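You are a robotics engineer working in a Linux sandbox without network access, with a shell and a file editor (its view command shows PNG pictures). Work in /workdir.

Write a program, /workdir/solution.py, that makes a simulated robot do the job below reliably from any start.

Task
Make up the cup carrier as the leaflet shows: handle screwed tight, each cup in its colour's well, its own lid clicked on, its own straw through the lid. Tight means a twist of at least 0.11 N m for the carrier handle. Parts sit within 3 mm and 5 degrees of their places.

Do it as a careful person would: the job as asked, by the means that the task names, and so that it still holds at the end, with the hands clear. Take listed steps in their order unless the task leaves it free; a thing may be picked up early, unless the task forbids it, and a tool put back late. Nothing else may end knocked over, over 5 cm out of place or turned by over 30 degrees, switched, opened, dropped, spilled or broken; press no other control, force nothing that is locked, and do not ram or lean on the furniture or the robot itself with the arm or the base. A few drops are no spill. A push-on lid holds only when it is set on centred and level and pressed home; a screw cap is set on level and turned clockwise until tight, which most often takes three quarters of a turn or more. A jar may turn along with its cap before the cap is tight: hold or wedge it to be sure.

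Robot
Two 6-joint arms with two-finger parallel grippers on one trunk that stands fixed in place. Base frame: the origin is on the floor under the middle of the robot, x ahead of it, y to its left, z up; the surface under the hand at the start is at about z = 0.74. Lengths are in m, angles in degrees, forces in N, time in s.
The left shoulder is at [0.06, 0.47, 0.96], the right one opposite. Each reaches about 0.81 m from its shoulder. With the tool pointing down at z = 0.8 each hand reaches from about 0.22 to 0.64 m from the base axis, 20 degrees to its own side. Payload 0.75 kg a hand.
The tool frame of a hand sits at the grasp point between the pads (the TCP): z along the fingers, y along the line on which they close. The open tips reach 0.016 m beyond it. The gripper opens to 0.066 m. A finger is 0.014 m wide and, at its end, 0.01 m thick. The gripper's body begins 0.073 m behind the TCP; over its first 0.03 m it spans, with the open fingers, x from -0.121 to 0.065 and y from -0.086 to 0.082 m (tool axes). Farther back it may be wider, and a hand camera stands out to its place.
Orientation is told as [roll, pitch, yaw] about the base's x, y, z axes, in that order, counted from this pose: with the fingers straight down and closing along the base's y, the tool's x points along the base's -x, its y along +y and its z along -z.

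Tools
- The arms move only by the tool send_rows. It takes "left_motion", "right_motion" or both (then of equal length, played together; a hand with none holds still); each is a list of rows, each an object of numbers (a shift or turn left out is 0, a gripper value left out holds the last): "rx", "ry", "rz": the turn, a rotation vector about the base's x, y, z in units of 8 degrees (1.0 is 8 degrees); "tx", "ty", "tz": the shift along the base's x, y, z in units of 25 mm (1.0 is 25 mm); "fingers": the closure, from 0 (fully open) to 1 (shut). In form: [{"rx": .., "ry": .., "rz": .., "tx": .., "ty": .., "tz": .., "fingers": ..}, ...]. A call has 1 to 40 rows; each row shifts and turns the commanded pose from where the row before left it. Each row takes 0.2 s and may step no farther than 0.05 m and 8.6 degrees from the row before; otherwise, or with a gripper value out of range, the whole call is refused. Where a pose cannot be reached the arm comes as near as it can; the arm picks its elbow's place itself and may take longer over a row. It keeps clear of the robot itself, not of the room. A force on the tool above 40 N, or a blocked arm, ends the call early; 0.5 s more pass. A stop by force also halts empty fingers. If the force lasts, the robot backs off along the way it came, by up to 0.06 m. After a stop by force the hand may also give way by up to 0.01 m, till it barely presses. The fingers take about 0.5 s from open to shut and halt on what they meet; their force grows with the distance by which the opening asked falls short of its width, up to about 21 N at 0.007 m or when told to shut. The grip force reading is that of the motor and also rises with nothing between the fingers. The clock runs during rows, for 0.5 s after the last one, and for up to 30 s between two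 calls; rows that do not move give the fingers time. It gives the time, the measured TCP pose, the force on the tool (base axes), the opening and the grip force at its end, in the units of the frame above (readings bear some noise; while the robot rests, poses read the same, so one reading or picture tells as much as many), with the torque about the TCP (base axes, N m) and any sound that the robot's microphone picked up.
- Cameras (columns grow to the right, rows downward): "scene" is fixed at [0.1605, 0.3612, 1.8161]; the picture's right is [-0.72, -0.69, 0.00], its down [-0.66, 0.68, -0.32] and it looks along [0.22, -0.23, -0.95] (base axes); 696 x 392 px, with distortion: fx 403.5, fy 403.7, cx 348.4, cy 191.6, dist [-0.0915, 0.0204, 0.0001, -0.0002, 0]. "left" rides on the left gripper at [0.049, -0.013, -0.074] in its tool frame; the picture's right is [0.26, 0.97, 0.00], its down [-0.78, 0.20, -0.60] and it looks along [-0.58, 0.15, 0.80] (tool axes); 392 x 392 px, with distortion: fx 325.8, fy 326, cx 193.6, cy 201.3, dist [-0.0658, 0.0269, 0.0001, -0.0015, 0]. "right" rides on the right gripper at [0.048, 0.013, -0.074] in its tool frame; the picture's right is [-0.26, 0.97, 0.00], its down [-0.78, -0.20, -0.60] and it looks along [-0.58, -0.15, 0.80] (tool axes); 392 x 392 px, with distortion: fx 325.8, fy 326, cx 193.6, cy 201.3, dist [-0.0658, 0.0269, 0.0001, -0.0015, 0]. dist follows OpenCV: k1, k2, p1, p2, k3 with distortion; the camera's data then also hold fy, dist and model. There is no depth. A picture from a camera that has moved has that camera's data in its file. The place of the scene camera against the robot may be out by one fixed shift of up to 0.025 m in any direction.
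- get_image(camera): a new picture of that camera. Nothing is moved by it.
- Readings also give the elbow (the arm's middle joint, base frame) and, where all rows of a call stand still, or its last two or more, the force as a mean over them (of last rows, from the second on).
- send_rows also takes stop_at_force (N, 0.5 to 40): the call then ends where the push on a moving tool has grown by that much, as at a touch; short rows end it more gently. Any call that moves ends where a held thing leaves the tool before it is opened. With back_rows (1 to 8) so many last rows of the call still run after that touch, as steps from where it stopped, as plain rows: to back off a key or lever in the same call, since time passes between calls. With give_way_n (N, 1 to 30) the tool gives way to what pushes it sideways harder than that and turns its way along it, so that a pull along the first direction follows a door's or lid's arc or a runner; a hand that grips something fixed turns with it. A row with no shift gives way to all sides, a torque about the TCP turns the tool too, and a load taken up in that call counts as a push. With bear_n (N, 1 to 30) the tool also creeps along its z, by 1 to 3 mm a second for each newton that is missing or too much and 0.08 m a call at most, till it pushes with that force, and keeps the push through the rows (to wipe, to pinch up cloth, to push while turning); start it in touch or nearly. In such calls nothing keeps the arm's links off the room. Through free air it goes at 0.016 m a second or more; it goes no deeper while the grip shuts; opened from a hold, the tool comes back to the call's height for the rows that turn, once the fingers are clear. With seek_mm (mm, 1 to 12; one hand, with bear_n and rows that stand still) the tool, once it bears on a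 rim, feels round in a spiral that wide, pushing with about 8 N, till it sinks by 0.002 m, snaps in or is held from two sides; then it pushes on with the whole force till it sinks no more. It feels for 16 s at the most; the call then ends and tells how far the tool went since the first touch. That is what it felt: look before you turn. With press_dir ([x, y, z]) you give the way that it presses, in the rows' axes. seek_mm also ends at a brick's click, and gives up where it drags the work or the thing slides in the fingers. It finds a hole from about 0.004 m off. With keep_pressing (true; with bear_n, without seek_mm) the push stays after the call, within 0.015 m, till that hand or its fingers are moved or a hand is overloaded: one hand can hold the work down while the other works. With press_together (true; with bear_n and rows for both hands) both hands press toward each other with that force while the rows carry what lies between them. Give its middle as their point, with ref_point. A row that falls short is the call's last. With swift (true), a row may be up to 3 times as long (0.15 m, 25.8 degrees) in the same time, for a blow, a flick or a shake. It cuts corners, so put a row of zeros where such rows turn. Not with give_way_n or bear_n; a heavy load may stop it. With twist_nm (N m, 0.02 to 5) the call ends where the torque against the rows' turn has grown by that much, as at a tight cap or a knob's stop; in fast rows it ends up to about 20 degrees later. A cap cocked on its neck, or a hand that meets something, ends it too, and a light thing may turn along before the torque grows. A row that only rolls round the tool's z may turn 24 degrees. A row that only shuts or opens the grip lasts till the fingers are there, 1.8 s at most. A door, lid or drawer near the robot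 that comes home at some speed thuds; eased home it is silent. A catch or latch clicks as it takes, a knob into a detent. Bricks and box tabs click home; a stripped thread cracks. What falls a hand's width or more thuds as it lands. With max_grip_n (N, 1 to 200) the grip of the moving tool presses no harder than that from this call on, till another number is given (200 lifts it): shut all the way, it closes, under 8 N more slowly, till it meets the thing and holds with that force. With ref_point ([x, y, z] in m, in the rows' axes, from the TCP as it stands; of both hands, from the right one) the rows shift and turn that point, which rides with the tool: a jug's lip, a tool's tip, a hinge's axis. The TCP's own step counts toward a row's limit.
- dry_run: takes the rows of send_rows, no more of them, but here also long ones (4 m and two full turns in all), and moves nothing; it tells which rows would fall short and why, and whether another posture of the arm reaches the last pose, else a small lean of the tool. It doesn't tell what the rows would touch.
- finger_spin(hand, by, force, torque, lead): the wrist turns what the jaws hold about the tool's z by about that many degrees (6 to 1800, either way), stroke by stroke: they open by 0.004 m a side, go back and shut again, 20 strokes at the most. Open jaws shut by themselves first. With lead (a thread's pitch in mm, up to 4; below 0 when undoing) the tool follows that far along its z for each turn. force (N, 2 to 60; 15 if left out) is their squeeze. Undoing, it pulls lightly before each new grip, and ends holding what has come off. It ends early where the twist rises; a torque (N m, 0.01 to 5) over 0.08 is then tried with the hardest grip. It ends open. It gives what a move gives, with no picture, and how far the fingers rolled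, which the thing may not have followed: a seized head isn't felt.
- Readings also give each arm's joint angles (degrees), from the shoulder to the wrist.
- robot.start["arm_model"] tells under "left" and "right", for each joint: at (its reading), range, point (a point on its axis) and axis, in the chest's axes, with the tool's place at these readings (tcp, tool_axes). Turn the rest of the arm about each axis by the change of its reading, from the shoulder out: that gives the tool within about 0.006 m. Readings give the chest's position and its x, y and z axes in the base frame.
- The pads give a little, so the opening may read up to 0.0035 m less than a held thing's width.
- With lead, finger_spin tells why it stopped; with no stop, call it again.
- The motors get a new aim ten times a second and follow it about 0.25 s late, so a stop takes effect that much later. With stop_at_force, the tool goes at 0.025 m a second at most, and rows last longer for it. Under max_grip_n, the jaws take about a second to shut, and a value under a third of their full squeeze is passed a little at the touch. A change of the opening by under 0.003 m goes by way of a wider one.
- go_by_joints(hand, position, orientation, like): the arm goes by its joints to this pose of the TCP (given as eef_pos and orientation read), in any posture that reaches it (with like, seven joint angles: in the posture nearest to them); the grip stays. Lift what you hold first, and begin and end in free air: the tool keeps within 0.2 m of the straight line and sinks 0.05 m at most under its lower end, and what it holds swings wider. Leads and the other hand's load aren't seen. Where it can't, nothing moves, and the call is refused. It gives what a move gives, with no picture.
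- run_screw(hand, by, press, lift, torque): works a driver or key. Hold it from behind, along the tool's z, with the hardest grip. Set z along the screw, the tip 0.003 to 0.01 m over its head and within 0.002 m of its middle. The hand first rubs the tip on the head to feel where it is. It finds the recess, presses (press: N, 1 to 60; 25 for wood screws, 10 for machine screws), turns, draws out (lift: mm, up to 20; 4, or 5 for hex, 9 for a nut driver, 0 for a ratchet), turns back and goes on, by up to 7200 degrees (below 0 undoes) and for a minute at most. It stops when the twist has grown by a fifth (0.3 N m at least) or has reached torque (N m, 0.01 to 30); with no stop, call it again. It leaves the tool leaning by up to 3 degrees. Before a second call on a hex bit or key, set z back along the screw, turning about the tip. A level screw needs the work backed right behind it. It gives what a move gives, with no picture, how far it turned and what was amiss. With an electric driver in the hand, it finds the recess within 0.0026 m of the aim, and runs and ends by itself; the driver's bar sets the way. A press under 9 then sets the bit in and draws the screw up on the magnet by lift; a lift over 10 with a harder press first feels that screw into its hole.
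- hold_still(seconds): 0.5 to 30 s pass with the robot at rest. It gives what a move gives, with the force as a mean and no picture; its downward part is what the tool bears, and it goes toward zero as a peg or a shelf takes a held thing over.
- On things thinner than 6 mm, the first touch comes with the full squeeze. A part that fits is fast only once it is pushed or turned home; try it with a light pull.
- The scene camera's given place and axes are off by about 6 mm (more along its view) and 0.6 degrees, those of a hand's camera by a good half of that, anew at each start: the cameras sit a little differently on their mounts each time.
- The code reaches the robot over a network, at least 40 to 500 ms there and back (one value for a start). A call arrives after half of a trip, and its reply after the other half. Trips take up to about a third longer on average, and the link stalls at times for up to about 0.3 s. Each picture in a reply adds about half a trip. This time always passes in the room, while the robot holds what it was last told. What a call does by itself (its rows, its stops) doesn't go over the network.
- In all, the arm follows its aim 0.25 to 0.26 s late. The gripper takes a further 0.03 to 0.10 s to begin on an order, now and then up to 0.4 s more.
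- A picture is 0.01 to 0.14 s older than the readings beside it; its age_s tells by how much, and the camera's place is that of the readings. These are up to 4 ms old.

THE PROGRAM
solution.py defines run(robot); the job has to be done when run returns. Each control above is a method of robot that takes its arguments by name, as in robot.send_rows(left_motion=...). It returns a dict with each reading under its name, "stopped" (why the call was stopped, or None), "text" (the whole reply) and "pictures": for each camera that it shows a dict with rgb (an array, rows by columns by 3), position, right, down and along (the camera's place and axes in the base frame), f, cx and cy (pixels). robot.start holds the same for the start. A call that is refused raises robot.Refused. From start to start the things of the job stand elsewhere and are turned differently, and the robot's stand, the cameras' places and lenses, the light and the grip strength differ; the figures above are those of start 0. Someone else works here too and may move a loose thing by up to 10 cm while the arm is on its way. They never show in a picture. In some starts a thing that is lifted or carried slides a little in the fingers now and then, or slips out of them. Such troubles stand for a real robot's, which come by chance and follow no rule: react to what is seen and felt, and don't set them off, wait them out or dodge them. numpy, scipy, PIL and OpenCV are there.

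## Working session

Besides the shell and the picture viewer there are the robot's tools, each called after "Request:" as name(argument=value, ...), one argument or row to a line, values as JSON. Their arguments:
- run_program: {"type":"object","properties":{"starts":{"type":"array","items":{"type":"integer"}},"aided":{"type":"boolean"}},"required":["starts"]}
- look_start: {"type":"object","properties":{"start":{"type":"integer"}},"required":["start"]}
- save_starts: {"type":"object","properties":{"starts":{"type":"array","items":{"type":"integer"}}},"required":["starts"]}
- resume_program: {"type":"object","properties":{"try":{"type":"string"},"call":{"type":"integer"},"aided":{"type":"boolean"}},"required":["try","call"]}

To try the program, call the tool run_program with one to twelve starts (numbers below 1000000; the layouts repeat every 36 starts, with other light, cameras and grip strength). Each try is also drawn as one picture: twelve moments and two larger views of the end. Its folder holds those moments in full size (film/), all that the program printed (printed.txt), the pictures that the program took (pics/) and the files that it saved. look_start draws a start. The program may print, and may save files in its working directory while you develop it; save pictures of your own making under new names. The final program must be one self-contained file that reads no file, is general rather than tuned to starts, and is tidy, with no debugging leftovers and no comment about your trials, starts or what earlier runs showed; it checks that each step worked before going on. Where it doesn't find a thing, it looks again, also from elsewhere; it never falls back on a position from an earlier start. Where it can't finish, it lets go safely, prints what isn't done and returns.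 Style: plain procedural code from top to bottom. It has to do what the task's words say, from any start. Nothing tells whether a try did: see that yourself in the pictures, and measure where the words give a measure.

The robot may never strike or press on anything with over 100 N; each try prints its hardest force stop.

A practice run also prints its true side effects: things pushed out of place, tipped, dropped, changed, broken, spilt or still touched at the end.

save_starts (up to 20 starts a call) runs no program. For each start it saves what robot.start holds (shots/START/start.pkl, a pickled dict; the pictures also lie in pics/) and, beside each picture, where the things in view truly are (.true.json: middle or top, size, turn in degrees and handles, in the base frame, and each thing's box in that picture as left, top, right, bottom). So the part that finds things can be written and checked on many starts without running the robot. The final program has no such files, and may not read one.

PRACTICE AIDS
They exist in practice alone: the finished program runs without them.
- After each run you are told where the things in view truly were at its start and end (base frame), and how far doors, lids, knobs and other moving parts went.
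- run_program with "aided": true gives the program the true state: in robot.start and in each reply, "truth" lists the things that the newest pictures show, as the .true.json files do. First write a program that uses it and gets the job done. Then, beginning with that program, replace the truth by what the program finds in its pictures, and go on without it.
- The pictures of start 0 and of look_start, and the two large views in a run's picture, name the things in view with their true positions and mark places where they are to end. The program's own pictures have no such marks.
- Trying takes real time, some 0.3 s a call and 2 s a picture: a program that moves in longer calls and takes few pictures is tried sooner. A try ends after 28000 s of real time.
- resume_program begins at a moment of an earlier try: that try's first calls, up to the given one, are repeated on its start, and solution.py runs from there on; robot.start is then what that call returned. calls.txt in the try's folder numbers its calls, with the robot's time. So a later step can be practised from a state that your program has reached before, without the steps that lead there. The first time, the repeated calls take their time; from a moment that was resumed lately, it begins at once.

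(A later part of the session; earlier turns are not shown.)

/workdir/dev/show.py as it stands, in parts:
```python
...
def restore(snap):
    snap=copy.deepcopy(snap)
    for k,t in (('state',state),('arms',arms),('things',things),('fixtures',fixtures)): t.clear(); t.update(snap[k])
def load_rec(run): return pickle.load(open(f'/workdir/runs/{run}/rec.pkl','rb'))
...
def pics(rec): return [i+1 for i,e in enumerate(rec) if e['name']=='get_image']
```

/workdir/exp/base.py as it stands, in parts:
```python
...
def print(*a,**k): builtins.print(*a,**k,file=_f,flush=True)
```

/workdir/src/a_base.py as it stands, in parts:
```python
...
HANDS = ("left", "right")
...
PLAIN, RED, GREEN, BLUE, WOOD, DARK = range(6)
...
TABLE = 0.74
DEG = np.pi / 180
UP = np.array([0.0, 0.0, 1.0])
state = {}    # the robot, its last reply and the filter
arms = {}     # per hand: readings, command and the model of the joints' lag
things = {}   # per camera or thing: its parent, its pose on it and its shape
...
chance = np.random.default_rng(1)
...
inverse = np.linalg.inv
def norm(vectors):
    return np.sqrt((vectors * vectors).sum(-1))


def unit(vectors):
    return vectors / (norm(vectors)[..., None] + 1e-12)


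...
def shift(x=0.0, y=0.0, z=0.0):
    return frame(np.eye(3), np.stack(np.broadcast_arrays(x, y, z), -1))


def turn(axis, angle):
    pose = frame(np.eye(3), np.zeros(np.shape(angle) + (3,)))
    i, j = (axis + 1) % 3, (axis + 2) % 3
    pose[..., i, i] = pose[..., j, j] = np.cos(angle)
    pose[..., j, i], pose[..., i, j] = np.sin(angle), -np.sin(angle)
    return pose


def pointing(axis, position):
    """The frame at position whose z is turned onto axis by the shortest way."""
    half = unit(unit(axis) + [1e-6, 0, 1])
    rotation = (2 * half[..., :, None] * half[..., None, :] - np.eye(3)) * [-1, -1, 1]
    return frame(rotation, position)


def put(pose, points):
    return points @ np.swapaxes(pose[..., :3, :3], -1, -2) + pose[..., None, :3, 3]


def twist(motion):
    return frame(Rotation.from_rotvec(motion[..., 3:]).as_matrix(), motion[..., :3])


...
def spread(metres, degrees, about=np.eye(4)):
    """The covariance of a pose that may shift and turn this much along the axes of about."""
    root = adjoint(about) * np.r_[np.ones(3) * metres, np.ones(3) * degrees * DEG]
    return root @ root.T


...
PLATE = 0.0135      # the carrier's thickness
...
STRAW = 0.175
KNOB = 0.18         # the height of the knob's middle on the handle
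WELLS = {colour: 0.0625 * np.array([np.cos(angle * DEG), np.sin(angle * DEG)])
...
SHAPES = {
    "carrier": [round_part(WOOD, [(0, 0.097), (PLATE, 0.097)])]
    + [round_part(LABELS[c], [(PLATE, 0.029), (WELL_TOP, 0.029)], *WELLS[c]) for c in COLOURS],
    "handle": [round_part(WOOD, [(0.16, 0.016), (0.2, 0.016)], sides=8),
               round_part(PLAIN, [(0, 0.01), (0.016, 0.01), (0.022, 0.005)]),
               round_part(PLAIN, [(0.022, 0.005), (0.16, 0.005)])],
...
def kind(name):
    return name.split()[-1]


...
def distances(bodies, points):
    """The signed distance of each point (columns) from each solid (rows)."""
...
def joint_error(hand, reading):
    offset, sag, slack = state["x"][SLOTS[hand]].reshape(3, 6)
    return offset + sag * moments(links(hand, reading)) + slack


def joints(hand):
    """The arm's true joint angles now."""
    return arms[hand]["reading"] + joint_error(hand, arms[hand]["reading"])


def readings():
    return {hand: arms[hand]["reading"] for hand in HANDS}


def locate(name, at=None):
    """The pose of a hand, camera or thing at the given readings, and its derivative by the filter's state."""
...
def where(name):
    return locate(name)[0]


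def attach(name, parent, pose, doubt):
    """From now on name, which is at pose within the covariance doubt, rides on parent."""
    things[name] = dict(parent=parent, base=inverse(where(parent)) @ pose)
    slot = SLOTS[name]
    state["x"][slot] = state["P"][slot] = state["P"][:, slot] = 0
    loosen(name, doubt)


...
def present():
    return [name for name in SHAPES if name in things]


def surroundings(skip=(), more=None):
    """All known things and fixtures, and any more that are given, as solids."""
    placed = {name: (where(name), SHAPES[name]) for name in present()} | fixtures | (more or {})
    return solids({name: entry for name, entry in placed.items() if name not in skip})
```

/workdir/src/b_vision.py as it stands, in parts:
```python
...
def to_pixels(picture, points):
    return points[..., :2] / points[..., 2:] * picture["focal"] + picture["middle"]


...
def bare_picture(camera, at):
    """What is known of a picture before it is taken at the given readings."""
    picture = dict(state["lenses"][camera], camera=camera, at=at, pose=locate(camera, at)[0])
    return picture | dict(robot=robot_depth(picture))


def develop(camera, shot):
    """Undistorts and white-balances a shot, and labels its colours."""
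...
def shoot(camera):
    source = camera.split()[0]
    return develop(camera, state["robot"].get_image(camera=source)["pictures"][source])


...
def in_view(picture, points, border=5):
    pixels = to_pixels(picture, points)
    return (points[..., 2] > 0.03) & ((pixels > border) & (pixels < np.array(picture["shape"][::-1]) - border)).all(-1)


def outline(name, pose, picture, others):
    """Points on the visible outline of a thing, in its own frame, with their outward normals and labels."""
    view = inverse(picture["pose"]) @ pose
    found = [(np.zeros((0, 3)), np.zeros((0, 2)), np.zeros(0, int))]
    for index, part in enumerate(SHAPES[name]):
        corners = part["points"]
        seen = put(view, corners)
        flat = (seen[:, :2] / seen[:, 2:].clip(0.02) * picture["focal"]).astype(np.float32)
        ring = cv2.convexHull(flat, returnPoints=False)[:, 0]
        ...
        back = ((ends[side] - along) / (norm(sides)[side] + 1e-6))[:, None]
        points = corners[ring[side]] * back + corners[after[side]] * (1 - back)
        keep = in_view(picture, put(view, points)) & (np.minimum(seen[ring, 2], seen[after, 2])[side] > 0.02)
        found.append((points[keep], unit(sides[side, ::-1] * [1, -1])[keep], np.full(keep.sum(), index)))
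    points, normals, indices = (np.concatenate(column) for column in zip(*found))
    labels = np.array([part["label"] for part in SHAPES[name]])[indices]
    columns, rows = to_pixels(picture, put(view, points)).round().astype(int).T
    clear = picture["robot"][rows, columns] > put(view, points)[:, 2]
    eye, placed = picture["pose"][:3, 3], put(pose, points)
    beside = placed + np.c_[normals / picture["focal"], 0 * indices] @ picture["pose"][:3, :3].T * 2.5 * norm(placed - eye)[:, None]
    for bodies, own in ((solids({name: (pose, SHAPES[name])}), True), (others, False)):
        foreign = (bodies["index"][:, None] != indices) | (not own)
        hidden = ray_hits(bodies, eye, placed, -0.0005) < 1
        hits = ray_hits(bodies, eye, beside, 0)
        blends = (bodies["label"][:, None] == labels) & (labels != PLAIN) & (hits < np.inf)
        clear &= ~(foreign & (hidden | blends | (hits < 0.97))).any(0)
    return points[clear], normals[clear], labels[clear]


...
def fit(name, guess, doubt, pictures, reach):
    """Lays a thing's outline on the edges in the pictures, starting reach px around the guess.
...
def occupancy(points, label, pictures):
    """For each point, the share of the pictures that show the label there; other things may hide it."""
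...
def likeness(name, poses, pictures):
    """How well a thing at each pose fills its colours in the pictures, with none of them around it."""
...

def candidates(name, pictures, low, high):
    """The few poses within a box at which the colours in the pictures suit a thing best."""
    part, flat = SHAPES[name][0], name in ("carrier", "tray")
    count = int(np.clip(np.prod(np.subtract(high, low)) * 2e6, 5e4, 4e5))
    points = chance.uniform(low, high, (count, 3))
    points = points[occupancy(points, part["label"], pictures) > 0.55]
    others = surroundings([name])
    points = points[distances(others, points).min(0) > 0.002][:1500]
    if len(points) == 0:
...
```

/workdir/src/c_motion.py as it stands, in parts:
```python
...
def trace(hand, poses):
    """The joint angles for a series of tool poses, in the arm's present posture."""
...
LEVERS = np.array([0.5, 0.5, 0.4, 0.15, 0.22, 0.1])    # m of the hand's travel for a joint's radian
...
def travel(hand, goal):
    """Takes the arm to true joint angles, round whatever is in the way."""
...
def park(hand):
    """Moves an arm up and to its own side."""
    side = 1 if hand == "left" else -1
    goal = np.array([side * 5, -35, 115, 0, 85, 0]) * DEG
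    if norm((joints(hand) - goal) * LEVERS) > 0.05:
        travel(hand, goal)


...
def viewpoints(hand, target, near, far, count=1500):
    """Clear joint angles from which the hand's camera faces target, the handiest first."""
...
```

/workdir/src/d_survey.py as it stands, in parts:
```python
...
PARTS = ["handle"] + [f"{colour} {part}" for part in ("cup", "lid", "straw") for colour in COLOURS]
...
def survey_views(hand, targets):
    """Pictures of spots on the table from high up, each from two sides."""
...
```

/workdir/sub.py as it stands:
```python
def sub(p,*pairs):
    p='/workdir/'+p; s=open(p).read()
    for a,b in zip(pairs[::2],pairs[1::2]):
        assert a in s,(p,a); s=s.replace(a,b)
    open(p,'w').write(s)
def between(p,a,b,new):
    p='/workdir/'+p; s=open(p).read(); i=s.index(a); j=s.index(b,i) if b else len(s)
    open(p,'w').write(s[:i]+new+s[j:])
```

```bash
cd /workdir && cat src/d_survey.py dev/wrap.py exp/x1.py dev/show.py dev/v1.py
```

```text
# ---------------------------------------------------------------- getting to know the table

PARTS = ["handle"] + [f"{colour} {part}" for part in ("cup", "lid", "straw") for colour in COLOURS]


def begin(robot):
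    """Sets up the arms, the cameras and the filter from the readings at the start."""
    for table in (state, arms, things, fixtures):
        table.clear()
    state.update(robot=robot, x=np.zeros(STATES), P=np.zeros((STATES, STATES)), lenses={}, casts={}, unknown={})
    for hand in HANDS:
        arms[hand] = {"lag": LAG.copy(), "lag doubt": LAG_DOUBT[:, :, None] ** 2 * np.eye(3), "in_step": False}
    note(robot.start)
    for camera, parent in zip(CAMERAS, HANDS + (None,)):
        shot = robot.start["pictures"][camera.split()[0]]
        axes = Rotation.from_matrix(np.array([shot["right"], shot["down"], shot["along"]]).T).as_matrix()
        attach(camera, parent, frame(axes, shot["position"]), 0)
        state["lenses"][camera] = dict(focal=np.array([shot["f"], shot["fy"]]), middle=np.array([shot["cx"], shot["cy"]]),
                                       shape=shot["rgb"].shape[:2])
        state["casts"][camera] = [colour_cast(shot["rgb"])]
    forget_calibration()
    for hand in HANDS:
        arms[hand]["command"] = command_for(hand, arms[hand]["reading"], 0)
    fixtures["trunk"] = (shift(-0.1, 0, 0), [box_part(DARK, 0.55, 1.2, 0.86)])


def forget_calibration():
    state["P"][:] = 0
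    for hand in HANDS:
        state["P"][SLOTS[hand], SLOTS[hand]] = np.diag(np.r_[OFFSET, SAG, SLACK] ** 2)
        loosen(hand + " camera", spread(0.0035, 0.5))
    loosen("scene camera", spread(0.02, 0.7))


def flat_doubt(name):
    """The covariance of a thing that is only known to lie flat on the table about here."""
    return spread([0.03, 0.03, 0.0002], [0.1, 0.1, 10], SHAPES[name][0]["centre"])


def sight_carrier(picture):
    """Finds the carrier in one picture of a camera that may still be far out, and feeds the filter."""
    if "carrier" in things and observe("carrier", picture):
        return True
    picture["pose"] = locate(picture["camera"], picture["at"])[0]
    for guess in candidates("carrier", [picture], (0.2, -0.25, TABLE), (0.75, 0.45, TABLE + PLATE)):
        result = fit("carrier", guess, spread(0.03, 6), [picture], 12)
        if result["share"] > 0.6 and result["seen"] > 50:
            if "carrier" not in things:
                attach("carrier", None, guess, flat_doubt("carrier"))
            return bool(observe("carrier", picture, result["pose"]))
    return False


def calibrate():
    """Learns the errors of arms and cameras from views of the carrier, high above everything. Gives the pictures."""
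    state["unknown"] = dict(front=(shift(0.7, 0.1, TABLE), [box_part(PLAIN, 1.0, 2.0, 0.23)]),
                            back=(shift(1.1, 0.1, TABLE), [box_part(PLAIN, 0.9, 2.0, 0.29)]))
    for hand in HANDS:
        lifted = where(hand)
        lifted[2, 3] = max(lifted[2, 3], 1.04)
        if not np.isnan(joints_for(hand, lifted, 1)).any():
            glide(hand, lifted, 0.03, free=False)
    for hand in sorted(HANDS, key=lambda hand: -abs(where(hand)[1, 3])):
        park(hand)
    pictures = [shoot("scene camera")]
    used = [picture for picture in pictures if sight_carrier(picture)]
    for hand in HANDS:
        working = viewpoints(hand, np.array([0.45, SHOULDER[hand][1] / 3, 0.8]), 0.3, 0.4)[::8]
        seen = 0
        for _ in range(12):
            if "carrier" in things:
                derivative = np.vstack([offset_derivative(hand, "carrier", tool(hand, q) @ shift(z=0.1), {hand: q}) for q in working])
                go_to_view(hand, where("carrier")[:3, 3], ["carrier"], derivative, 0.3, 0.5)
            else:
                travel(hand, viewpoints(hand, chance.normal([0.45, 0.1, TABLE], [0.05, 0.08, 0]), 0.4, 0.5)[0])
            pictures.append(shoot(hand + " camera"))
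            if sight_carrier(pictures[-1]):
                used.append(pictures[-1])
                seen += 1
            if seen == 6:
                break
        if seen < 4:
            raise Setback(f"the {hand} camera does not find the carrier")
        park(hand)
    # The first pictures were weighed round a poor estimate, so all are weighed again.
    forget_calibration()
    loosen("carrier", flat_doubt("carrier"))
    for before, picture in zip(used[:1] + used, used):
        for hand in HANDS:
            fade_slack(hand, norm(picture["at"][hand] - before["at"][hand]))
        observe("carrier", picture, locate("carrier")[0])
    return pictures


def survey_views(hand, targets):
    """Pictures of spots on the table from high up, each from two sides."""
    pictures = []
    for target in targets:
        taken = []
        for _ in range(2):
            views = viewpoints(hand, np.array(target), 0.3, 0.45)
            ways = unit((tool(hand, views) @ things[hand + " camera"]["base"])[:, :3, 3] - target)
            costs = norm((views - joints(hand)) * LEVERS) + 2 * np.abs(ways[:, 2] - 0.8)
            costs += sum(4 * (ways @ way - 0.7).clip(0) for way in taken)
            if len(views):
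                travel(hand, views[costs.argmin()])
                taken.append(ways[costs.argmin()])
                pictures.append(shoot(hand + " camera"))
                for name in present():
                    observe(name, pictures[-1])
    return pictures


def take_stock(names, pictures, **box):
    """Searches the pictures for those of these things that are not known, and notes the ones found."""
    for name in names:
        pose = None if name in things else search(name, pictures, **box)
        if pose is not None:
            attach(name, None, pose, spread(0.002, 2, SHAPES[name][0]["centre"]))


def survey(pictures):
    """Finds all parts, and what else stands among them."""
    x, y = where("carrier")[:2, 3]
    for hand, side in zip(HANDS, (1, -1)):
        pictures += survey_views(hand, [(x - 0.03, y + side * 0.3, 0.78), (x + 0.15, y + side * 0.36, 0.78)])
        park(hand)
    pictures.append(shoot("scene camera"))
    take_stock(["tray"] + PARTS, pictures)
    for name in present():
        for picture in pictures[1:] if name != "carrier" else []:
            observe(name, picture)
    return pictures


# ======== dev wrapper (not in the final program)
import pickle as _pk, time as _tm, builtins as _bi, traceback as _tb, copy as _cp, os as _os
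np.set_printoptions(precision=2, suppress=True, linewidth=200)
_logf = None
_REC = []
_TRUTH = {}
_T0 = _tm.time()
def L(*a):
    global _logf
    if _logf is None: _logf = open('log.txt', 'w')
    _bi.print('[%d %.0fs]' % (len(_REC), _tm.time() - _T0), *a, file=_logf, flush=True)
def snapshot():
    return _cp.deepcopy(dict(state={k: v for k, v in state.items() if k not in ('robot', 'reply')}, arms=arms, things=things, fixtures=fixtures))
class _Robot:
    def __init__(s, robot): s.r = robot; s.start = robot.start; s.Refused = robot.Refused
    def __getattr__(s, name):
        def f(**k):
            r = getattr(s.r, name)(**k)
            rec = dict(name=name, k=k, r={a: b for a, b in r.items() if a != 'text'}, text=r.get('text', '')[-400:])
            _REC.append(rec)
            if name == 'get_image':
                rec['snap'] = snapshot()
                for t in r.get('truth', []): _TRUTH.setdefault(t['name'], []).append((len(_REC), t))
            if r.get('stopped'): L('STOP', r['stopped'])
            for key in r:
                if 'sound' in key or 'heard' in key: L('SOUND', r[key])
            return r
        return f
_TN = {'carrier': 'cup carrier', 'handle': 'carrier handle', 'cup': 'juice cup', 'lid': 'cup lid', 'straw': 'cup straw', 'tray': 'scrap tray'}
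_HALF = {'carrier': .023, 'handle': .1, 'cup': .059, 'lid': .011, 'straw': .0875, 'tray': .015}
def truth_error(name):
    T = where(name); c = put(T, np.array([[0, 0, _HALF[kind(name)]]]))[0]
    tilt = np.degrees(np.arccos(np.clip(T[2, 2], -1, 1)))
    l = _TRUTH.get(_TN[kind(name)], [])
    if not l: return '%s tilt %.1f' % (c * 1e3, tilt)
    n, t = min(l, key=lambda e: norm(np.array(e[1]['centre']) - c) + 0.0005 * min(len(_REC) - e[0], 30))
    return '%s err %s tilt %.1f/%s yaw %s age %d' % ((c * 1e3).round(1), ((c - t['centre']) * 1e3).round(1), tilt, t['tilt'], t['yaw'], len(_REC) - n)
def report():
    for name in present(): L('  ', name, things[name]['parent'], truth_error(name))
_observe = observe
def observe(name, picture, guess=None):
    r = _observe(name, picture, guess)
    if r is not None: L('    obs', picture['camera'][:5], name, r, '%.2f/%d' % _LASTFIT[0], truth_error(name))
    return r
_fit = fit
_LASTFIT = [(0, 0)]
def fit(*a):
    r = _fit(*a); _LASTFIT[0] = (r['share'], r['seen']); return r
_follow = follow
def follow(hand, path, free=True, **o):
    r = _follow(hand, path, free, **o)
    L('  move', hand, len(path), 'err', (where(hand) - tool(hand, path[-1]))[:3, 3] * 1e3, 'dq', (joints(hand) - path[-1]) / DEG, 'q', (joints(hand) / DEG).round(), 'F', state['reply'][hand + '_contact_force'])
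    return r
def wrapped(job):
    def run(robot):
        global _T0
        _T0 = _tm.time()
        try: job(_Robot(robot))
        except Exception:
            L(_tb.format_exc()); _bi.print(_tb.format_exc()[-600:])
        report(); _REC.append(dict(name='end', snap=snapshot(), start=robot.start))
        _pk.dump(_REC, open('rec.pkl', 'wb'))
    return run
def job(robot):
    begin(robot)
    pictures = calibrate()
    for h in HANDS: L(h, 'offs', state['x'][SLOTS[h]].reshape(3,6)/DEG, 'mount', state['x'][SLOTS[h+' camera']]*1e3, 'lag', arms[h]['lag'].T/DEG)
    survey(pictures)
    for h in HANDS: L(h, 'offs', state['x'][SLOTS[h]].reshape(3,6)/DEG, 'mount', state['x'][SLOTS[h+' camera']]*1e3, 'lag', arms[h]['lag'].T/DEG)
run = wrapped(job)
import sys,pickle,time,os,copy
os.chdir('/tmp'); sys.path.insert(0,'/workdir')
import numpy as np, cv2
import solution as S
from solution import *
from mont import mont
PAL=np.array([[128,128,128],[0,0,255],[0,255,0],[255,0,0],[0,140,200],[0,0,0]],np.uint8)
def draw(pic,items,s=2,gain=1.3,labels=False,edges=True):
    im=PAL[pic['labels']] if labels else (pic['rgb']*gain).clip(0,255).astype(np.uint8)[:,:,::-1]
    im=cv2.resize(im,None,fx=s,fy=s,interpolation=cv2.INTER_NEAREST if labels else cv2.INTER_CUBIC)
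    for name,T in items:
        P,n,l=outline(name,T,pic,surroundings([name]))
        if not len(P): continue
        uv=to_pixels(pic,put(inverse(pic['pose'])@T,P)); off,found,bare=find_edges(pic,uv,n,l,2.5)
        for u,o,f,b in zip(uv,off,found,bare):
            c=(255,255,0) if not b else (0,255,255) if f and abs(o)<1 else (255,0,255)
            cv2.circle(im,tuple(((u+.5)*s-.5).round().astype(int)),1,c,-1)
    return im
def crop(im,pic,p,s,half):
    u=(to_pixels(pic,put(inverse(pic['pose']),np.array([p])))[0]*s).astype(int)
    im=cv2.copyMakeBorder(im,half,half,half,half,0); u=u.clip(0,np.array(im.shape[1::-1])-2*half)
    return im[u[1]:u[1]+2*half,u[0]:u[0]+2*half]
def restore(snap):
    snap=copy.deepcopy(snap)
    for k,t in (('state',state),('arms',arms),('things',things),('fixtures',fixtures)): t.clear(); t.update(snap[k])
def load_rec(run): return pickle.load(open(f'/workdir/runs/{run}/rec.pkl','rb'))
def picture_at(rec,i):
    "state just before call i (1-based as in log.txt) and its picture"
    e=rec[i-1]; restore(e['snap']); c=e['k']['camera']
    return develop(c+' camera',e['r']['pictures'][c])
def pics(rec): return [i+1 for i,e in enumerate(rec) if e['name']=='get_image']
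from show import *
# usage: v1.py run scale cols [labels] idx...
run=sys.argv[1]; sc=float(sys.argv[2]); cols=int(sys.argv[3]); a=sys.argv[4:]
lab='l' in a; raw='r' in a; a=[int(x) for x in a if x not in 'lr']
rec=load_rec(run); ims=[]
for i in a or pics(rec):
    pic=picture_at(rec,i); before=[(n,where(n)) for n in present()]
    for n in present(): observe(n,pic)
    pic['pose']=locate(pic['camera'],pic['at'])[0]
    im=draw(pic,[] if raw else [(n,where(n)) for n in present()],sc); cv2.putText(im,str(i)+pic['camera'][0],(3,16),0,.6,(0,255,255),2); ims.append(im)
    if lab: ims.append(draw(pic,[],sc,labels=True))
mont(ims,'/workdir/v/a.png',cols,1)
```

View /workdir/start0/pics/000_scene.png

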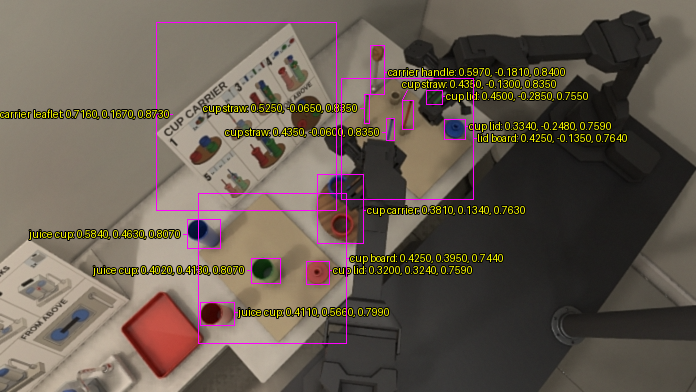

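```bash
cd /workdir && ls runs shots/0 shots/0/pics; cat shots/0/pics/*scene*.true.json | head -c 3500; cat dev/t16.py dev/t15.py dev/mock.py; cat build.py sub.py mont.py
```

```text
runs:
002_start1
004_start9
005_start26
005_start7
006_start3
007_start3
008_start3
009_start0
009_start18
010_start0
010_start18

shots/0:
pics
start.pkl

shots/0/pics:
000_left.json
000_left.png
000_left.true.json
000_right.json
000_right.png
000_right.true.json
000_scene.json
000_scene.png
000_scene.true.json
{"time_s": 0.0, "things": [{"name": "cup carrier", "centre": [0.381, 0.134, 0.763], "size": [0.194, 0.194, 0.046], "yaw": -100.0, "tilt": 0, "foot_top_z": [0.74, 0.786], "box": [317, 174, 363, 243]}, {"name": "juice cup", "centre": [0.411, 0.566, 0.799], "size": [0.052, 0.052, 0.118], "yaw": 2.0, "tilt": 0, "foot_top_z": [0.74, 0.858], "box": [200, 302, 234, 325]}, {"name": "cup straw", "centre": [0.435, -0.13, 0.835], "size": [0.008, 0.008, 0.175], "yaw": -90.0, "tilt": 0, "foot_top_z": [0.748, 0.923], "box": [402, 100, 413, 129]}, {"name": "juice cup", "centre": [0.402, 0.413, 0.807], "size": [0.052, 0.052, 0.118], "yaw": -179.0, "tilt": 0, "foot_top_z": [0.748, 0.866], "box": [251, 258, 280, 283]}, {"name": "cup straw", "centre": [0.525, -0.065, 0.835], "size": [0.008, 0.008, 0.175], "yaw": -90.0, "tilt": 0, "foot_top_z": [0.748, 0.923], "box": [364, 94, 369, 123]}, {"name": "juice cup", "centre": [0.584, 0.463, 0.807], "size": [0.052, 0.052, 0.118], "yaw": -105.0, "tilt": 0, "foot_top_z": [0.748, 0.866], "box": [187, 219, 220, 248]}, {"name": "cup straw", "centre": [0.435, -0.06, 0.835], "size": [0.008, 0.008, 0.175], "yaw": -90.0, "tilt": 0, "foot_top_z": [0.748, 0.923], "box": [386, 118, 394, 140]}, {"name": "carrier handle", "centre": [0.597, -0.181, 0.84], "size": [0.032, 0.032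, 0.2], "yaw": 1.0, "tilt": 0, "foot_top_z": [0.74, 0.94], "box": [370, 45, 384, 94]}, {"name": "cup lid", "centre": [0.32, 0.324, 0.759], "size": [0.059, 0.059, 0.022], "yaw": 33.0, "tilt": 0, "foot_top_z": [0.748, 0.77], "box": [306, 261, 329, 284]}, {"name": "cup lid", "centre": [0.45, -0.285, 0.755], "size": [0.059, 0.059, 0.022], "yaw": 115.0, "tilt": 8, "foot_top_z": [0.739, 0.771], "box": [426, 90, 442, 104]}, {"name": "cup lid", "centre": [0.334, -0.248, 0.759], "size": [0.059, 0.059, 0.022], "yaw": -80.0, "tilt": 0, "foot_top_z": [0.748, 0.77], "box": [444, 119, 465, 139]}, {"name": "lid board", "centre": [0.425, -0.135, 0.764], "size": [0.24, 0.32, 0.048], "yaw": -90.0, "tilt": 0, "foot_top_z": [0.74, 0.788], "box": [341, 78, 473, 199]}, {"name": "cup board", "centre": [0.425, 0.395, 0.744], "size": [0.24, 0.32, 0.008], "yaw": -90.0, "tilt": 0, "foot_top_z": [0.74, 0.748], "box": [198, 193, 346, 343]}, {"name": "carrier leaflet", "centre": [0.716, 0.167, 0.873], "size": [0.42, 0.193, 0.265], "yaw": -89.0, "tilt": 0, "foot_top_z": [0.74, 1.005], "box": [156, 22, 336, 210]}]}from show import *
data=pickle.load(open('/tmp/car.pkl','rb')); rec=load_rec('010_start0'); picture_at(rec,7)
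for n in present(): things.pop(n)
import inspect
src=inspect.getsource(S.find_edges)
def variant(lam,gam,thr):
    s=src.replace('norm(rgb[:, 2:] - rgb[:, :-2])','np.sqrt(norm(np.cross(rgb[:, 2:]+%f, rgb[:, :-2]+%f))+%f*((rgb[:, 2:] - rgb[:, :-2])**2).sum(-1))'%(gam,gam,lam)).replace('> 5)','> %f)'%thr)
    exec(s,S.__dict__)
for lam,gam,thr in ((0,0,8),(0,10,8),(0,30,8),(0.1,0,8),(0.3,0,8),(0,0,14)):
    variant(lam,gam,thr); sh=[]; acc={}
    for pic,T in data:
        r=S.fit('carrier',T,spread(.01,3),[pic],4); sh.append(r['share'])
        P,n,l=outline('carrier',r['pose'],pic,surroundings()); uv=to_pixels(pic,put(inverse(pic['pose'])@r['pose'],P)); off,f,b=S.find_edges(pic,uv,n,l,2.5)
        for a,z,o,ff in zip(l,P[:,2].round(4),off,f): acc.setdefault((int(a),float(z)),[]).append(o if ff else np.nan)
    print(lam,gam,thr,'share %.2f'%np.mean(sh),' '.join('%d/%.0f:%+.2f~%.2f(%.0f)'%(k[0],k[1]*1e3,np.nanmedian(v),1.48*np.nanmedian(np.abs(v-np.nanmedian(v))),100*np.isnan(v).mean()) for k,v in sorted(acc.items()) if len(v)>200))
from show import *
data=[]
for run in ('010_start0','010_start18'):
  rec=load_rec(run)
  for i in pics(rec)[1:15]:
    pic=picture_at(rec,i)
    if pic['camera'][0]=='s': continue
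    if observe('carrier',pic):
        pic['pose']=locate(pic['camera'],pic['at'])[0]
        r=fit('carrier',where('carrier'),spread(.01,3),[pic],6); data.append((pic,r['pose']))
for n in present(): things.pop(n)
# mean colour profiles across the edge, by class
steps=np.arange(-5,5.01,1.); acc={}
for pic,T in data[:12]:
    P,n,l=outline('carrier',T,pic,surroundings()); uv=to_pixels(pic,put(inverse(pic['pose'])@T,P))
    lines=(uv[:,None]+steps[:,None]*n[:,None]).astype(np.float32); rgb=cv2.remap(pic['rgb'],lines[...,0],lines[...,1],cv2.INTER_CUBIC)
    out=cv2.remap(pic['labels'],lines[...,0],lines[...,1],cv2.INTER_NEAREST)[:,-1]
    for a,b,c,d in zip(l,P[:,2].round(4),out,rgb): acc.setdefault((int(a),float(b),int(c)),[]).append(d)
for k in sorted(acc):
    if len(acc[k])>60:
        m=np.mean(acc[k],0); print(k,len(acc[k]),' | '.join(' '.join('%3d'%v for v in m[1:-1,c]) for c in range(3)))
pickle.dump(data,open('/tmp/car.pkl','wb'))
"kinematic stand-in for the robot (no pictures): for testing motion code"
import numpy as np, pickle, copy
import solution as S
from solution import *
class Mock:
    class Refused(Exception): pass
    def __init__(s,n):
        s.start=pickle.load(open(f'/workdir/shots/{n}/start.pkl','rb')); s.r={k:v for k,v in s.start.items() if k!='pictures'}
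        s.T={h:frame(Rotation.from_euler('xyz',s.r[h+'_orientation'],degrees=True).as_matrix()@TOOL_DOWN,s.r[h+'_eef_pos']) for h in HANDS}
        s.q={h:joints_for(h,s.T[h],1) for h in HANDS}; s.rows=0; s.calls=0
    def reply(s):
        s.calls+=1
        for h,g in zip(HANDS,(-1,1)):
            q=s.q[h]; T=tool(h,q); a=q/DEG
            s.r[h+'_eef_pos']=T[:3,3].tolist(); s.r[h+'_orientation']=Rotation.from_matrix(T[:3,:3]@TOOL_DOWN).as_euler('xyz',degrees=True).tolist()
            s.r[h+'_joint angles']=[g*a[0],a[1],0,a[2],g*a[3],a[4],g*a[5]]
        s.r['stopped']=None
        return copy.deepcopy(s.r)
    def to(s,h):
        c=[joints_for(h,s.T[h],b) for b in (1,-1)]; c=min(c,key=lambda c:np.abs(c-s.q[h]-S.LAG[:,0]).sum())
        assert not np.isnan(c).any()
        c=c-S.LAG[:,0]; s.q[h]=np.clip(s.q[h],c-S.LAG[:,2],c+S.LAG[:,2])
    def send_rows(s,**k):
        for h in HANDS:
            for row in k.get(h+'_motion',[]):
                s.rows+=1
                t=np.array([row.get(a,0) for a in('tx','ty','tz')])*.025; w=np.array([row.get(a,0) for a in('rx','ry','rz')])*8*DEG
                assert norm(t)<=.05 and norm(w)<=8.6*DEG
                s.T[h]=frame(Rotation.from_rotvec(w).as_matrix()@s.T[h][:3,:3],s.T[h][:3,3]+t); s.to(h)
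                if 'fingers' in row: s.r[h+'_finger_gap']=max(.066*(1-row['fingers']),getattr(s,'width',0) if row['fingers']==1 else 0)
        return s.reply()
    def go_by_joints(s,hand,position,orientation,like):
        s.T[hand]=frame(Rotation.from_euler('xyz',orientation,degrees=True).as_matrix()@TOOL_DOWN,position); s.to(hand); return s.reply()
    def hold_still(s,**k): return s.reply()
    def get_image(s,camera): return dict(pictures={camera:s.start['pictures'][camera]})
import sys,glob
# python3 build.py [extra files]: src/*.py + extras -> solution.py
parts=sorted(glob.glob('/workdir/src/*.py'))+sys.argv[1:]
open('/workdir/solution.py','w').write(''.join(open(p).read() for p in parts))
def sub(p,*pairs):
    p='/workdir/'+p; s=open(p).read()
    for a,b in zip(pairs[::2],pairs[1::2]):
        assert a in s,(p,a); s=s.replace(a,b)
    open(p,'w').write(s)
def between(p,a,b,new):
    p='/workdir/'+p; s=open(p).read(); i=s.index(a); j=s.index(b,i) if b else len(s)
    open(p,'w').write(s[:i]+new+s[j:])
import sys,cv2,numpy as np
def mont(files,out,cols=3,scale=1.5):
    ims=[]
    for f in files:
        im=cv2.imread(f) if isinstance(f,str) else f
        im=cv2.resize(im,None,fx=scale,fy=scale,interpolation=cv2.INTER_CUBIC)
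        if isinstance(f,str): cv2.putText(im,f.split('/')[-1][:-4],(3,14),0,0.5,(0,255,255),1)
        ims.append(im)
    H=max(i.shape[0] for i in ims);W=max(i.shape[1] for i in ims)
    ims=[cv2.copyMakeBorder(i,0,H-i.shape[0],0,W-i.shape[1],0) for i in ims]
    while len(ims)%cols: ims.append(np.zeros_like(ims[0]))
    cv2.imwrite(out,np.vstack([np.hstack(ims[i:i+cols]) for i in range(0,len(ims),cols)]))
if __name__=='__main__':
    mont(sys.argv[4:],sys.argv[1],int(sys.argv[2]),float(sys.argv[3]))
```

```bash
cd /workdir/dev && python3 -c "
from show import *
print(pics(load_rec('010_start18')))" && python3 v1.py 010_start18 0.8 6 l r 10 14 24 28 33 35 37 39 42 44 46 48
```

```text
[7, 9, 11, 13, 15, 17, 19, 22, 24, 26, 29, 31, 33, 36, 38, 40, 42, 45, 47, 49, 51, 53]Traceback (most recent call last):
  File "/workdir/dev/v1.py", line 7, in <module>
    pic=picture_at(rec,i); before=[(n,where(n)) for n in present()]
  File "/workdir/dev/show.py", line 29, in picture_at
    e=rec[i-1]; restore(e['snap']); c=e['k']['camera']
                        ~^^^^^^^^
KeyError: 'snap'
```

```bash
cd /workdir/dev && python3 v1.py 010_start18 0.7 6 l r 13 26 36 38 40 42 45 47 49
```

```text
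(no output)
```

View /workdir/v/a.png

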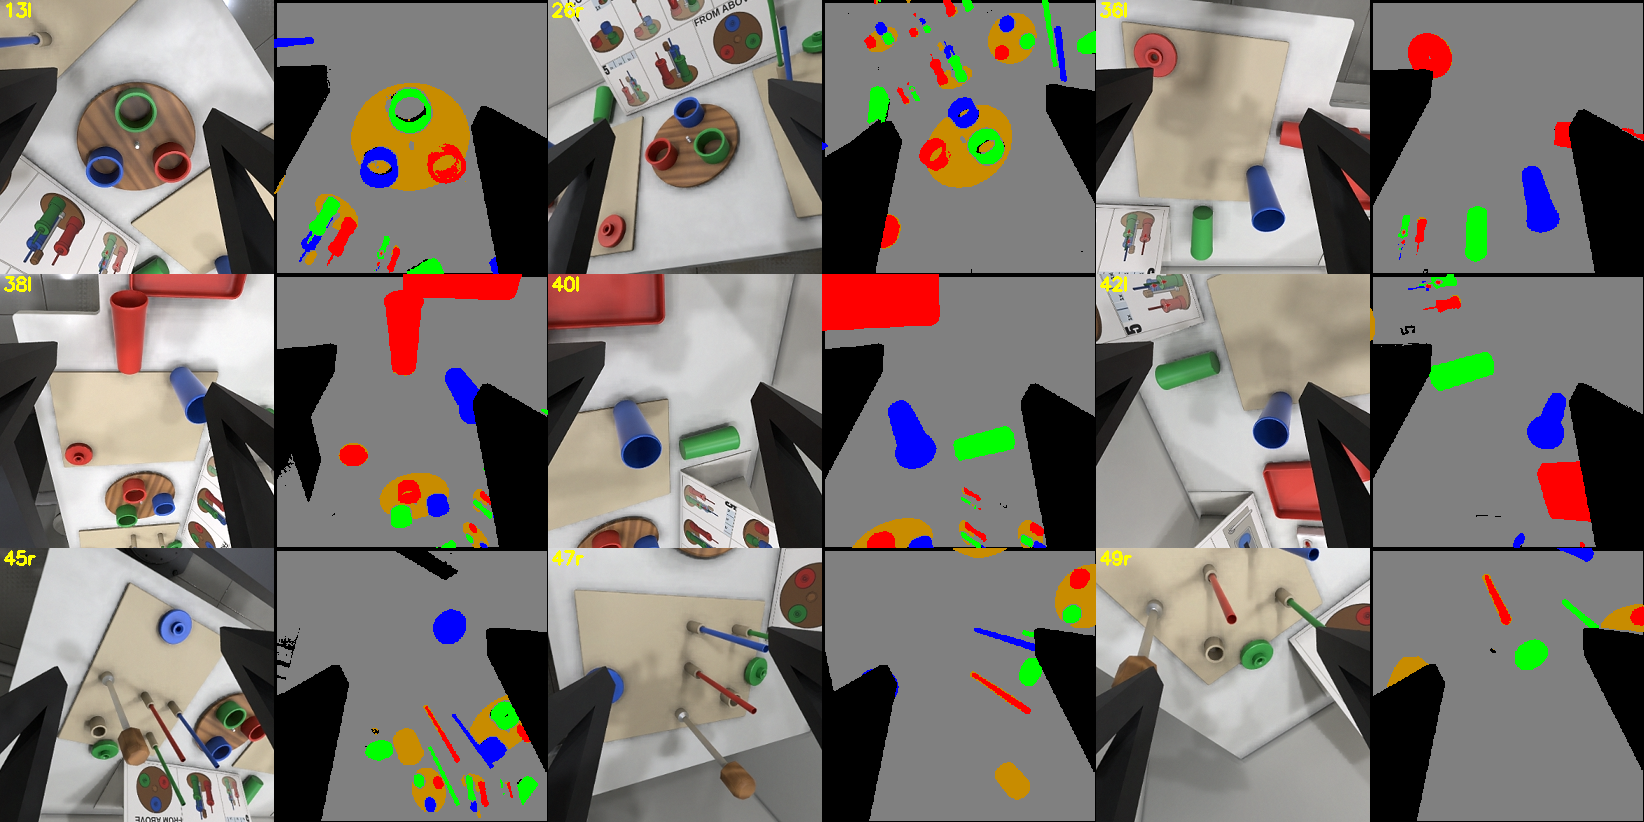

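```bash
cd /workdir && cat > /tmp/e1.py <<'EOF'
import sys; sys.path.insert(0,'/workdir')
from sub import *
between('src/b_vision.py','def candidates(',None,'''def unexplained(picture, name):
    """The picture without the patches of colour that the other known things account for."""
    labels, pose = picture["labels"].copy(), locate(picture["camera"], picture["at"])[0]
    for other in present():
        for part in SHAPES[other] if other != name else []:
            corners = put(inverse(pose) @ locate(other, picture["at"])[0], part["points"])
            if corners[:, 2].min() > 0.02:
                patch = np.zeros_like(labels)
                cv2.fillConvexPoly(patch, cv2.convexHull(to_pixels(picture, corners).round().astype(np.int32)), 1)
                labels[(cv2.dilate(patch, np.ones((9, 9), np.uint8)) > 0) & (labels == part["label"])] = DARK
    return picture | dict(labels=labels, pose=pose)


def coloured_points(label, pictures, top):
    """Points over the table, up to the height top, at which most pictures show this colour."""
    points = [np.zeros((0, 3))]
    for picture in pictures:
        pixels = np.argwhere(picture["labels"] == label)[:, ::-1]
        if len(pixels) > 20:
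            rays = np.c_[(chance.choice(pixels, 6000) - picture["middle"]) / picture["focal"], np.ones(6000)] @ picture["pose"][:3, :3].T
            lengths = (chance.uniform(TABLE, top, 6000) - picture["pose"][2, 3]) / rays[:, 2]
            points.append((picture["pose"][:3, 3] + rays * lengths[:, None])[lengths > 0.05])
    points = np.vstack(points)
    points = points[((points[:, :2] > (0.15, -0.7)) & (points[:, :2] < (1.0, 0.95))).all(1)]
    points = points[occupancy(points, label, pictures) > 0.55]
    return chance.permutation(points[np.unique((points / 0.003).astype(int), axis=0, return_index=True)[1]])


def candidates(name, pictures):
    """The few poses at which the colours in the pictures suit a thing best."""
    part, flat = SHAPES[name][0], name in ("carrier", "tray")
    height, radius, half = part["centre"][2, 3], part["size"][0], part["size"][2]
    points = coloured_points(part["label"], pictures, TABLE + height + half + (0 if flat else 0.04))[:1500]
    if len(points) == 0:
        return []
    apart = norm(points[:, None] - points)
    first = chance.integers(len(points), size=2500)
    second = ((apart[first] < 2 * part["size"][:3].max()) * chance.random(apart[first].shape)).argmax(1)
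    upright = (chance.random(len(first)) < 0.4) | flat
    axes = np.where(upright[:, None], UP, points[first] - points[second] + 1e-6)
    poses = pointing(axes, (points[first] + points[second]) / 2) @ turn(2, chance.uniform(0, 2 * np.pi, len(first)))
    poses[upright, 2, 3] = TABLE + height + (0 if flat else 0.006)

    def rate(centres):
        """Their likeness, less a penalty for floating or sinking."""
        steep = np.abs(centres[:, 2, 2]).clip(0, 1)
        lowest = centres[:, 2, 3] - steep * height - np.sqrt(1 - steep ** 2) * radius - TABLE
        return likeness(name, centres @ inverse(part["centre"]), pictures) - 8 * (np.abs(lowest - 0.004) - 0.005).clip(0)

    scores = rate(poses)
    best = np.argsort(-scores)[:60]
    poses, scores, each = poses[best], scores[best], np.arange(len(best))
    freedom = np.array([1, 1, 0, 0, 0, 20] if flat else [1, 1, 1, 15, 15, 0])
    for size in (0.01, 0.006, 0.004, 0.002, 0.0015, 0.001):
        steps = chance.normal(0, size, (len(best), 16, 6)) * freedom * (chance.random((len(best), 16, 6)) < 0.6)
        steps[:, 0] = 0
        trials = poses[:, None] @ twist(steps.reshape(-1, 6)).reshape(-1, 16, 4, 4)
        rated = rate(trials.reshape(-1, 4, 4)).reshape(-1, 16)
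        poses, scores = trials[each, rated.argmax(1)], rated.max(1)
    distinct = []
    for pose in poses[np.argsort(-scores)]:
        if all(norm(pose[:3, 3] - other[:3, 3]) > 0.025 for other in distinct):
            distinct.append(pose)
    ends = [np.eye(4)] if flat else [np.eye(4), turn(0, np.pi)]
    guesses = [pose @ end @ inverse(part["centre"]) for pose in distinct[:4] for end in ends]
    if name == "handle":    # the knob alone tells little of where the rod points
        guesses += [pointing(np.array([np.cos(a), np.sin(a), 0.03]), distinct[0][:3, 3]) @ inverse(part["centre"])
                    for a in np.arange(0, 360, 6) * DEG if distinct[0][2, 3] < TABLE + 0.08]
        guesses += [shift(*pose[:3, 3]) @ inverse(part["centre"]) for pose in distinct[:2]]
    return [guess for guess in guesses if guess[2, 2] > -0.7 or kind(name) == "cup"]


def rests(name, pose):
    """Whether a thing at this pose would lie on the table, on a board or on something else."""
    points = put(pose, np.vstack([part["points"] for part in SHAPES[name]]))
    lowest = points[:, 2].min() - TABLE
    return lowest > -0.008 and (lowest < 0.016 or abs(distances(surroundings([name, "leaflet"]), points).min()) < 0.004)


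def search(name, pictures):
    """The pose at which the pictures show a thing, or None."""
    pictures = [unexplained(picture, name) for picture in pictures]
    centre = SHAPES[name][0]["centre"]
    best, best_score = None, 0.55
    for guess in candidates(name, pictures):
        middle = (guess @ centre)[None, :3, 3]
        showing = [picture for picture in pictures if shows(picture, middle)[0]]
        showing = sorted(showing, key=lambda picture: norm(picture["pose"][:3, 3] - middle[0]))[:5]
        result = fit(name, guess, spread(0.005, 6, centre), showing, 7)
        score = result["share"] * result["seen"] / (result["seen"] + 15)
        if score > best_score and len(showing) > 1 and rests(name, result["pose"]):
            best, best_score = result["pose"], score
    return best
''')
sub('src/b_vision.py','''def outline(name''','''def shows(picture, points):
    """Which points (base frame) lie in the picture and are not hidden by the robot."""
    seen = put(inverse(picture["pose"]), points)
    shown = in_view(picture, seen)
    columns, rows = to_pixels(picture, seen[shown]).astype(int).T
    shown[shown] = picture["robot"][rows, columns] > seen[shown, 2]
    return shown


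def outline(name''',
'''    eye, placed = picture["pose"][:3, 3], put(pose, points)
''','''    eye, placed = picture["pose"][:3, 3], put(pose, points)
    if kind(name) == "straw" and pose[2, 2] > 0.9:
        clear &= placed[:, 2] > TABLE + SOCKET + 0.005
''')
sub('src/a_base.py','KNOB = 0.18 ','SOCKET = 0.048      # the height of the sockets in which the straws stand\nKNOB = 0.18 ')
sub('src/d_survey.py','candidates("carrier", [picture], (0.2, -0.25, TABLE), (0.75, 0.45, TABLE + PLATE))','candidates("carrier", [picture])')
between('src/d_survey.py','def survey_views(',None,'''def insight(picture, spots):
    """For each spot, how well a picture fixes its place: the inverse of a covariance."""
    rays = spots - picture["pose"][:3, 3]
    across = np.eye(3) - unit(rays)[:, :, None] * unit(rays)[:, None]
    return across * (shows(picture, spots) / norm(rays).clip(0.3) ** 2)[:, None, None]


def look_around(hand, spots, pictures, count):
    """Adds pictures from where the hand's camera tells most about the spots that is not yet known."""
    camera = hand + " camera"
    known = 2 * np.eye(3) + sum(insight(picture, spots) for picture in pictures)
    views = np.vstack([chance.permutation(viewpoints(hand, spot, 0.3, 0.55, 400))[:10] for spot in chance.choice(spots, 12)])
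    insights = np.array([insight(bare_picture(camera, readings() | {hand: q - joint_error(hand, q)}), spots) for q in views])
    for _ in range(min(count, len(views))):
        doubts = np.trace(inverse(known + insights), axis1=2, axis2=3).mean(1)
        best = (doubts * (1 + 0.15 * norm((views - joints(hand)) * LEVERS))).argmin()
        known, insights[best] = known + insights[best], 0
        try:
            travel(hand, views[best])
        except Setback:
            continue
        pictures.append(shoot(camera))


def take_stock(names, pictures):
    """Searches the pictures for those of these things that are not known, and notes the ones found."""
    for name in names:
        pose = None if name in things else search(name, pictures)
        if pose is not None:
            attach(name, None, pose, spread(0.002, 2, SHAPES[name][0]["centre"]))


def note_leaflet(pictures):
    """Finds the leaflet's stand by the brown of its drawings."""
    pictures = [unexplained(picture, None) for picture in pictures]
    points = coloured_points(WOOD, pictures, TABLE + 0.25)
    points = points[occupancy(points, WOOD, pictures) > 0.7]
    state["debug"] = points


def survey(pictures):
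    """Finds all parts, and what else stands among them."""
    middle = where("carrier")[1, 3]
    for count in (5, 3, 3):
        for hand, side in zip(HANDS, (1, -1)):
            spots = chance.uniform((0.28, 0.08, TABLE), (0.8, 0.55, TABLE + 0.18), (150, 3)) * [1, side, 1] + [0, middle, 0]
            look_around(hand, spots, pictures, count)
            park(hand)
        pictures.append(shoot("scene camera"))
        take_stock(["tray"] + PARTS, pictures)
        if all(name in things for name in PARTS):
            break
    note_leaflet(pictures)
''')
EOF
python3 /tmp/e1.py && python3 build.py && cat > dev/t17.py <<'EOF'
from show import *
import json
HALF={'carrier': .023, 'handle': .1, 'cup': .059, 'lid': .011, 'straw': .0875, 'tray': .015}
TN={'carrier': 'cup carrier', 'handle': 'carrier handle', 'cup': 'juice cup', 'lid': 'cup lid', 'straw': 'cup straw', 'tray': 'scrap tray'}
def all_pictures(rec,upto=None):
    idx=[i for i in pics(rec) if not upto or i<=upto]; out=[]
    shots=[(rec[i-1]['k']['camera'],rec[i-1]['r']['pictures'],rec[i-1]['snap']['arms']) for i in idx]
    restore(rec[idx[-1]-1]['snap']); keep=copy.deepcopy(arms)
    for n in present():
        if n!='carrier': things.pop(n)
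    for c,p,a in shots:
        arms.update(a); out.append(develop(c+' camera',p[c]))
    arms.update(keep)
    return out
def truths(rec): return [t for e in rec if e['name']=='get_image' for t in e['r'].get('truth',[])]
def err(name,tr):
    T=where(name); c=put(T,np.array([[0,0,HALF[kind(name)]]]))[0]
    l=[t for t in tr if t['name']==TN[kind(name)]]
    if not l: return 'no truth'
    t=min(l,key=lambda t:norm(np.array(t['centre'])-c))
    return '%s err %s tilt %.0f/%s'%((c*1e3).round(),((c-t['centre'])*1e3).round(),np.degrees(np.arccos(T[2,2])),t['tilt'])
if __name__=='__main__':
  for run in sys.argv[1:]:
    rec=load_rec(run); P=all_pictures(rec); tr=truths(rec); print(run,len(P))
    for n in ['tray']+PARTS:
        t=time.time(); take_stock([n],P); print('  ',n,err(n,tr) if n in things else None,'%.1fs'%(time.time()-t))
EOF
cd dev && python3 t17.py 010_start0 010_start18
```

```text
010_start0 22
   tray None 1.4s
   handle None 1.3s
   red cup None 1.6s
   green cup None 0.9s
   blue cup [590. 467. 806.] err [ 6.  4. -1.] tilt 0/0 1.2s
   red lid [326. 326. 760.] err [6. 2. 1.] tilt 9/0 1.2s
   green lid [ 455. -286.  758.] err [ 5. -1.  3.] tilt 9/8 0.9s
   blue lid [ 340. -249.  760.] err [ 6. -1.  1.] tilt 2/0 0.8s
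   red straw None 1.0s
   green straw None 1.0s
   blue straw None 0.7s
010_start18 22
   tray None 1.0s
   handle [ 412. -163.  849.] err [ 1. -0.  1.] tilt 0/0 1.2s
   red cup [395. 639. 778.] err [-4.  4.  0.] tilt 71/72 1.2s
   green cup [656. 457. 764.] err [-1.  4.  1.] tilt 88/88 1.3s
   blue cup None 0.9s
   red lid None 0.9s
   green lid None 0.8s
   blue lid [281. -89. 765.] err [ 0. -1.  6.] tilt 3/0 1.0s
   red straw [426. -73. 838.] err [0. 1. 3.] tilt 1/0 1.0s
   green straw [519. -13. 838.] err [ 1. -1.  3.] tilt 1/0 1.0s
   blue straw [429.  -5. 839.] err [ 1. -1.  4.] tilt 0/0 0.9s
```

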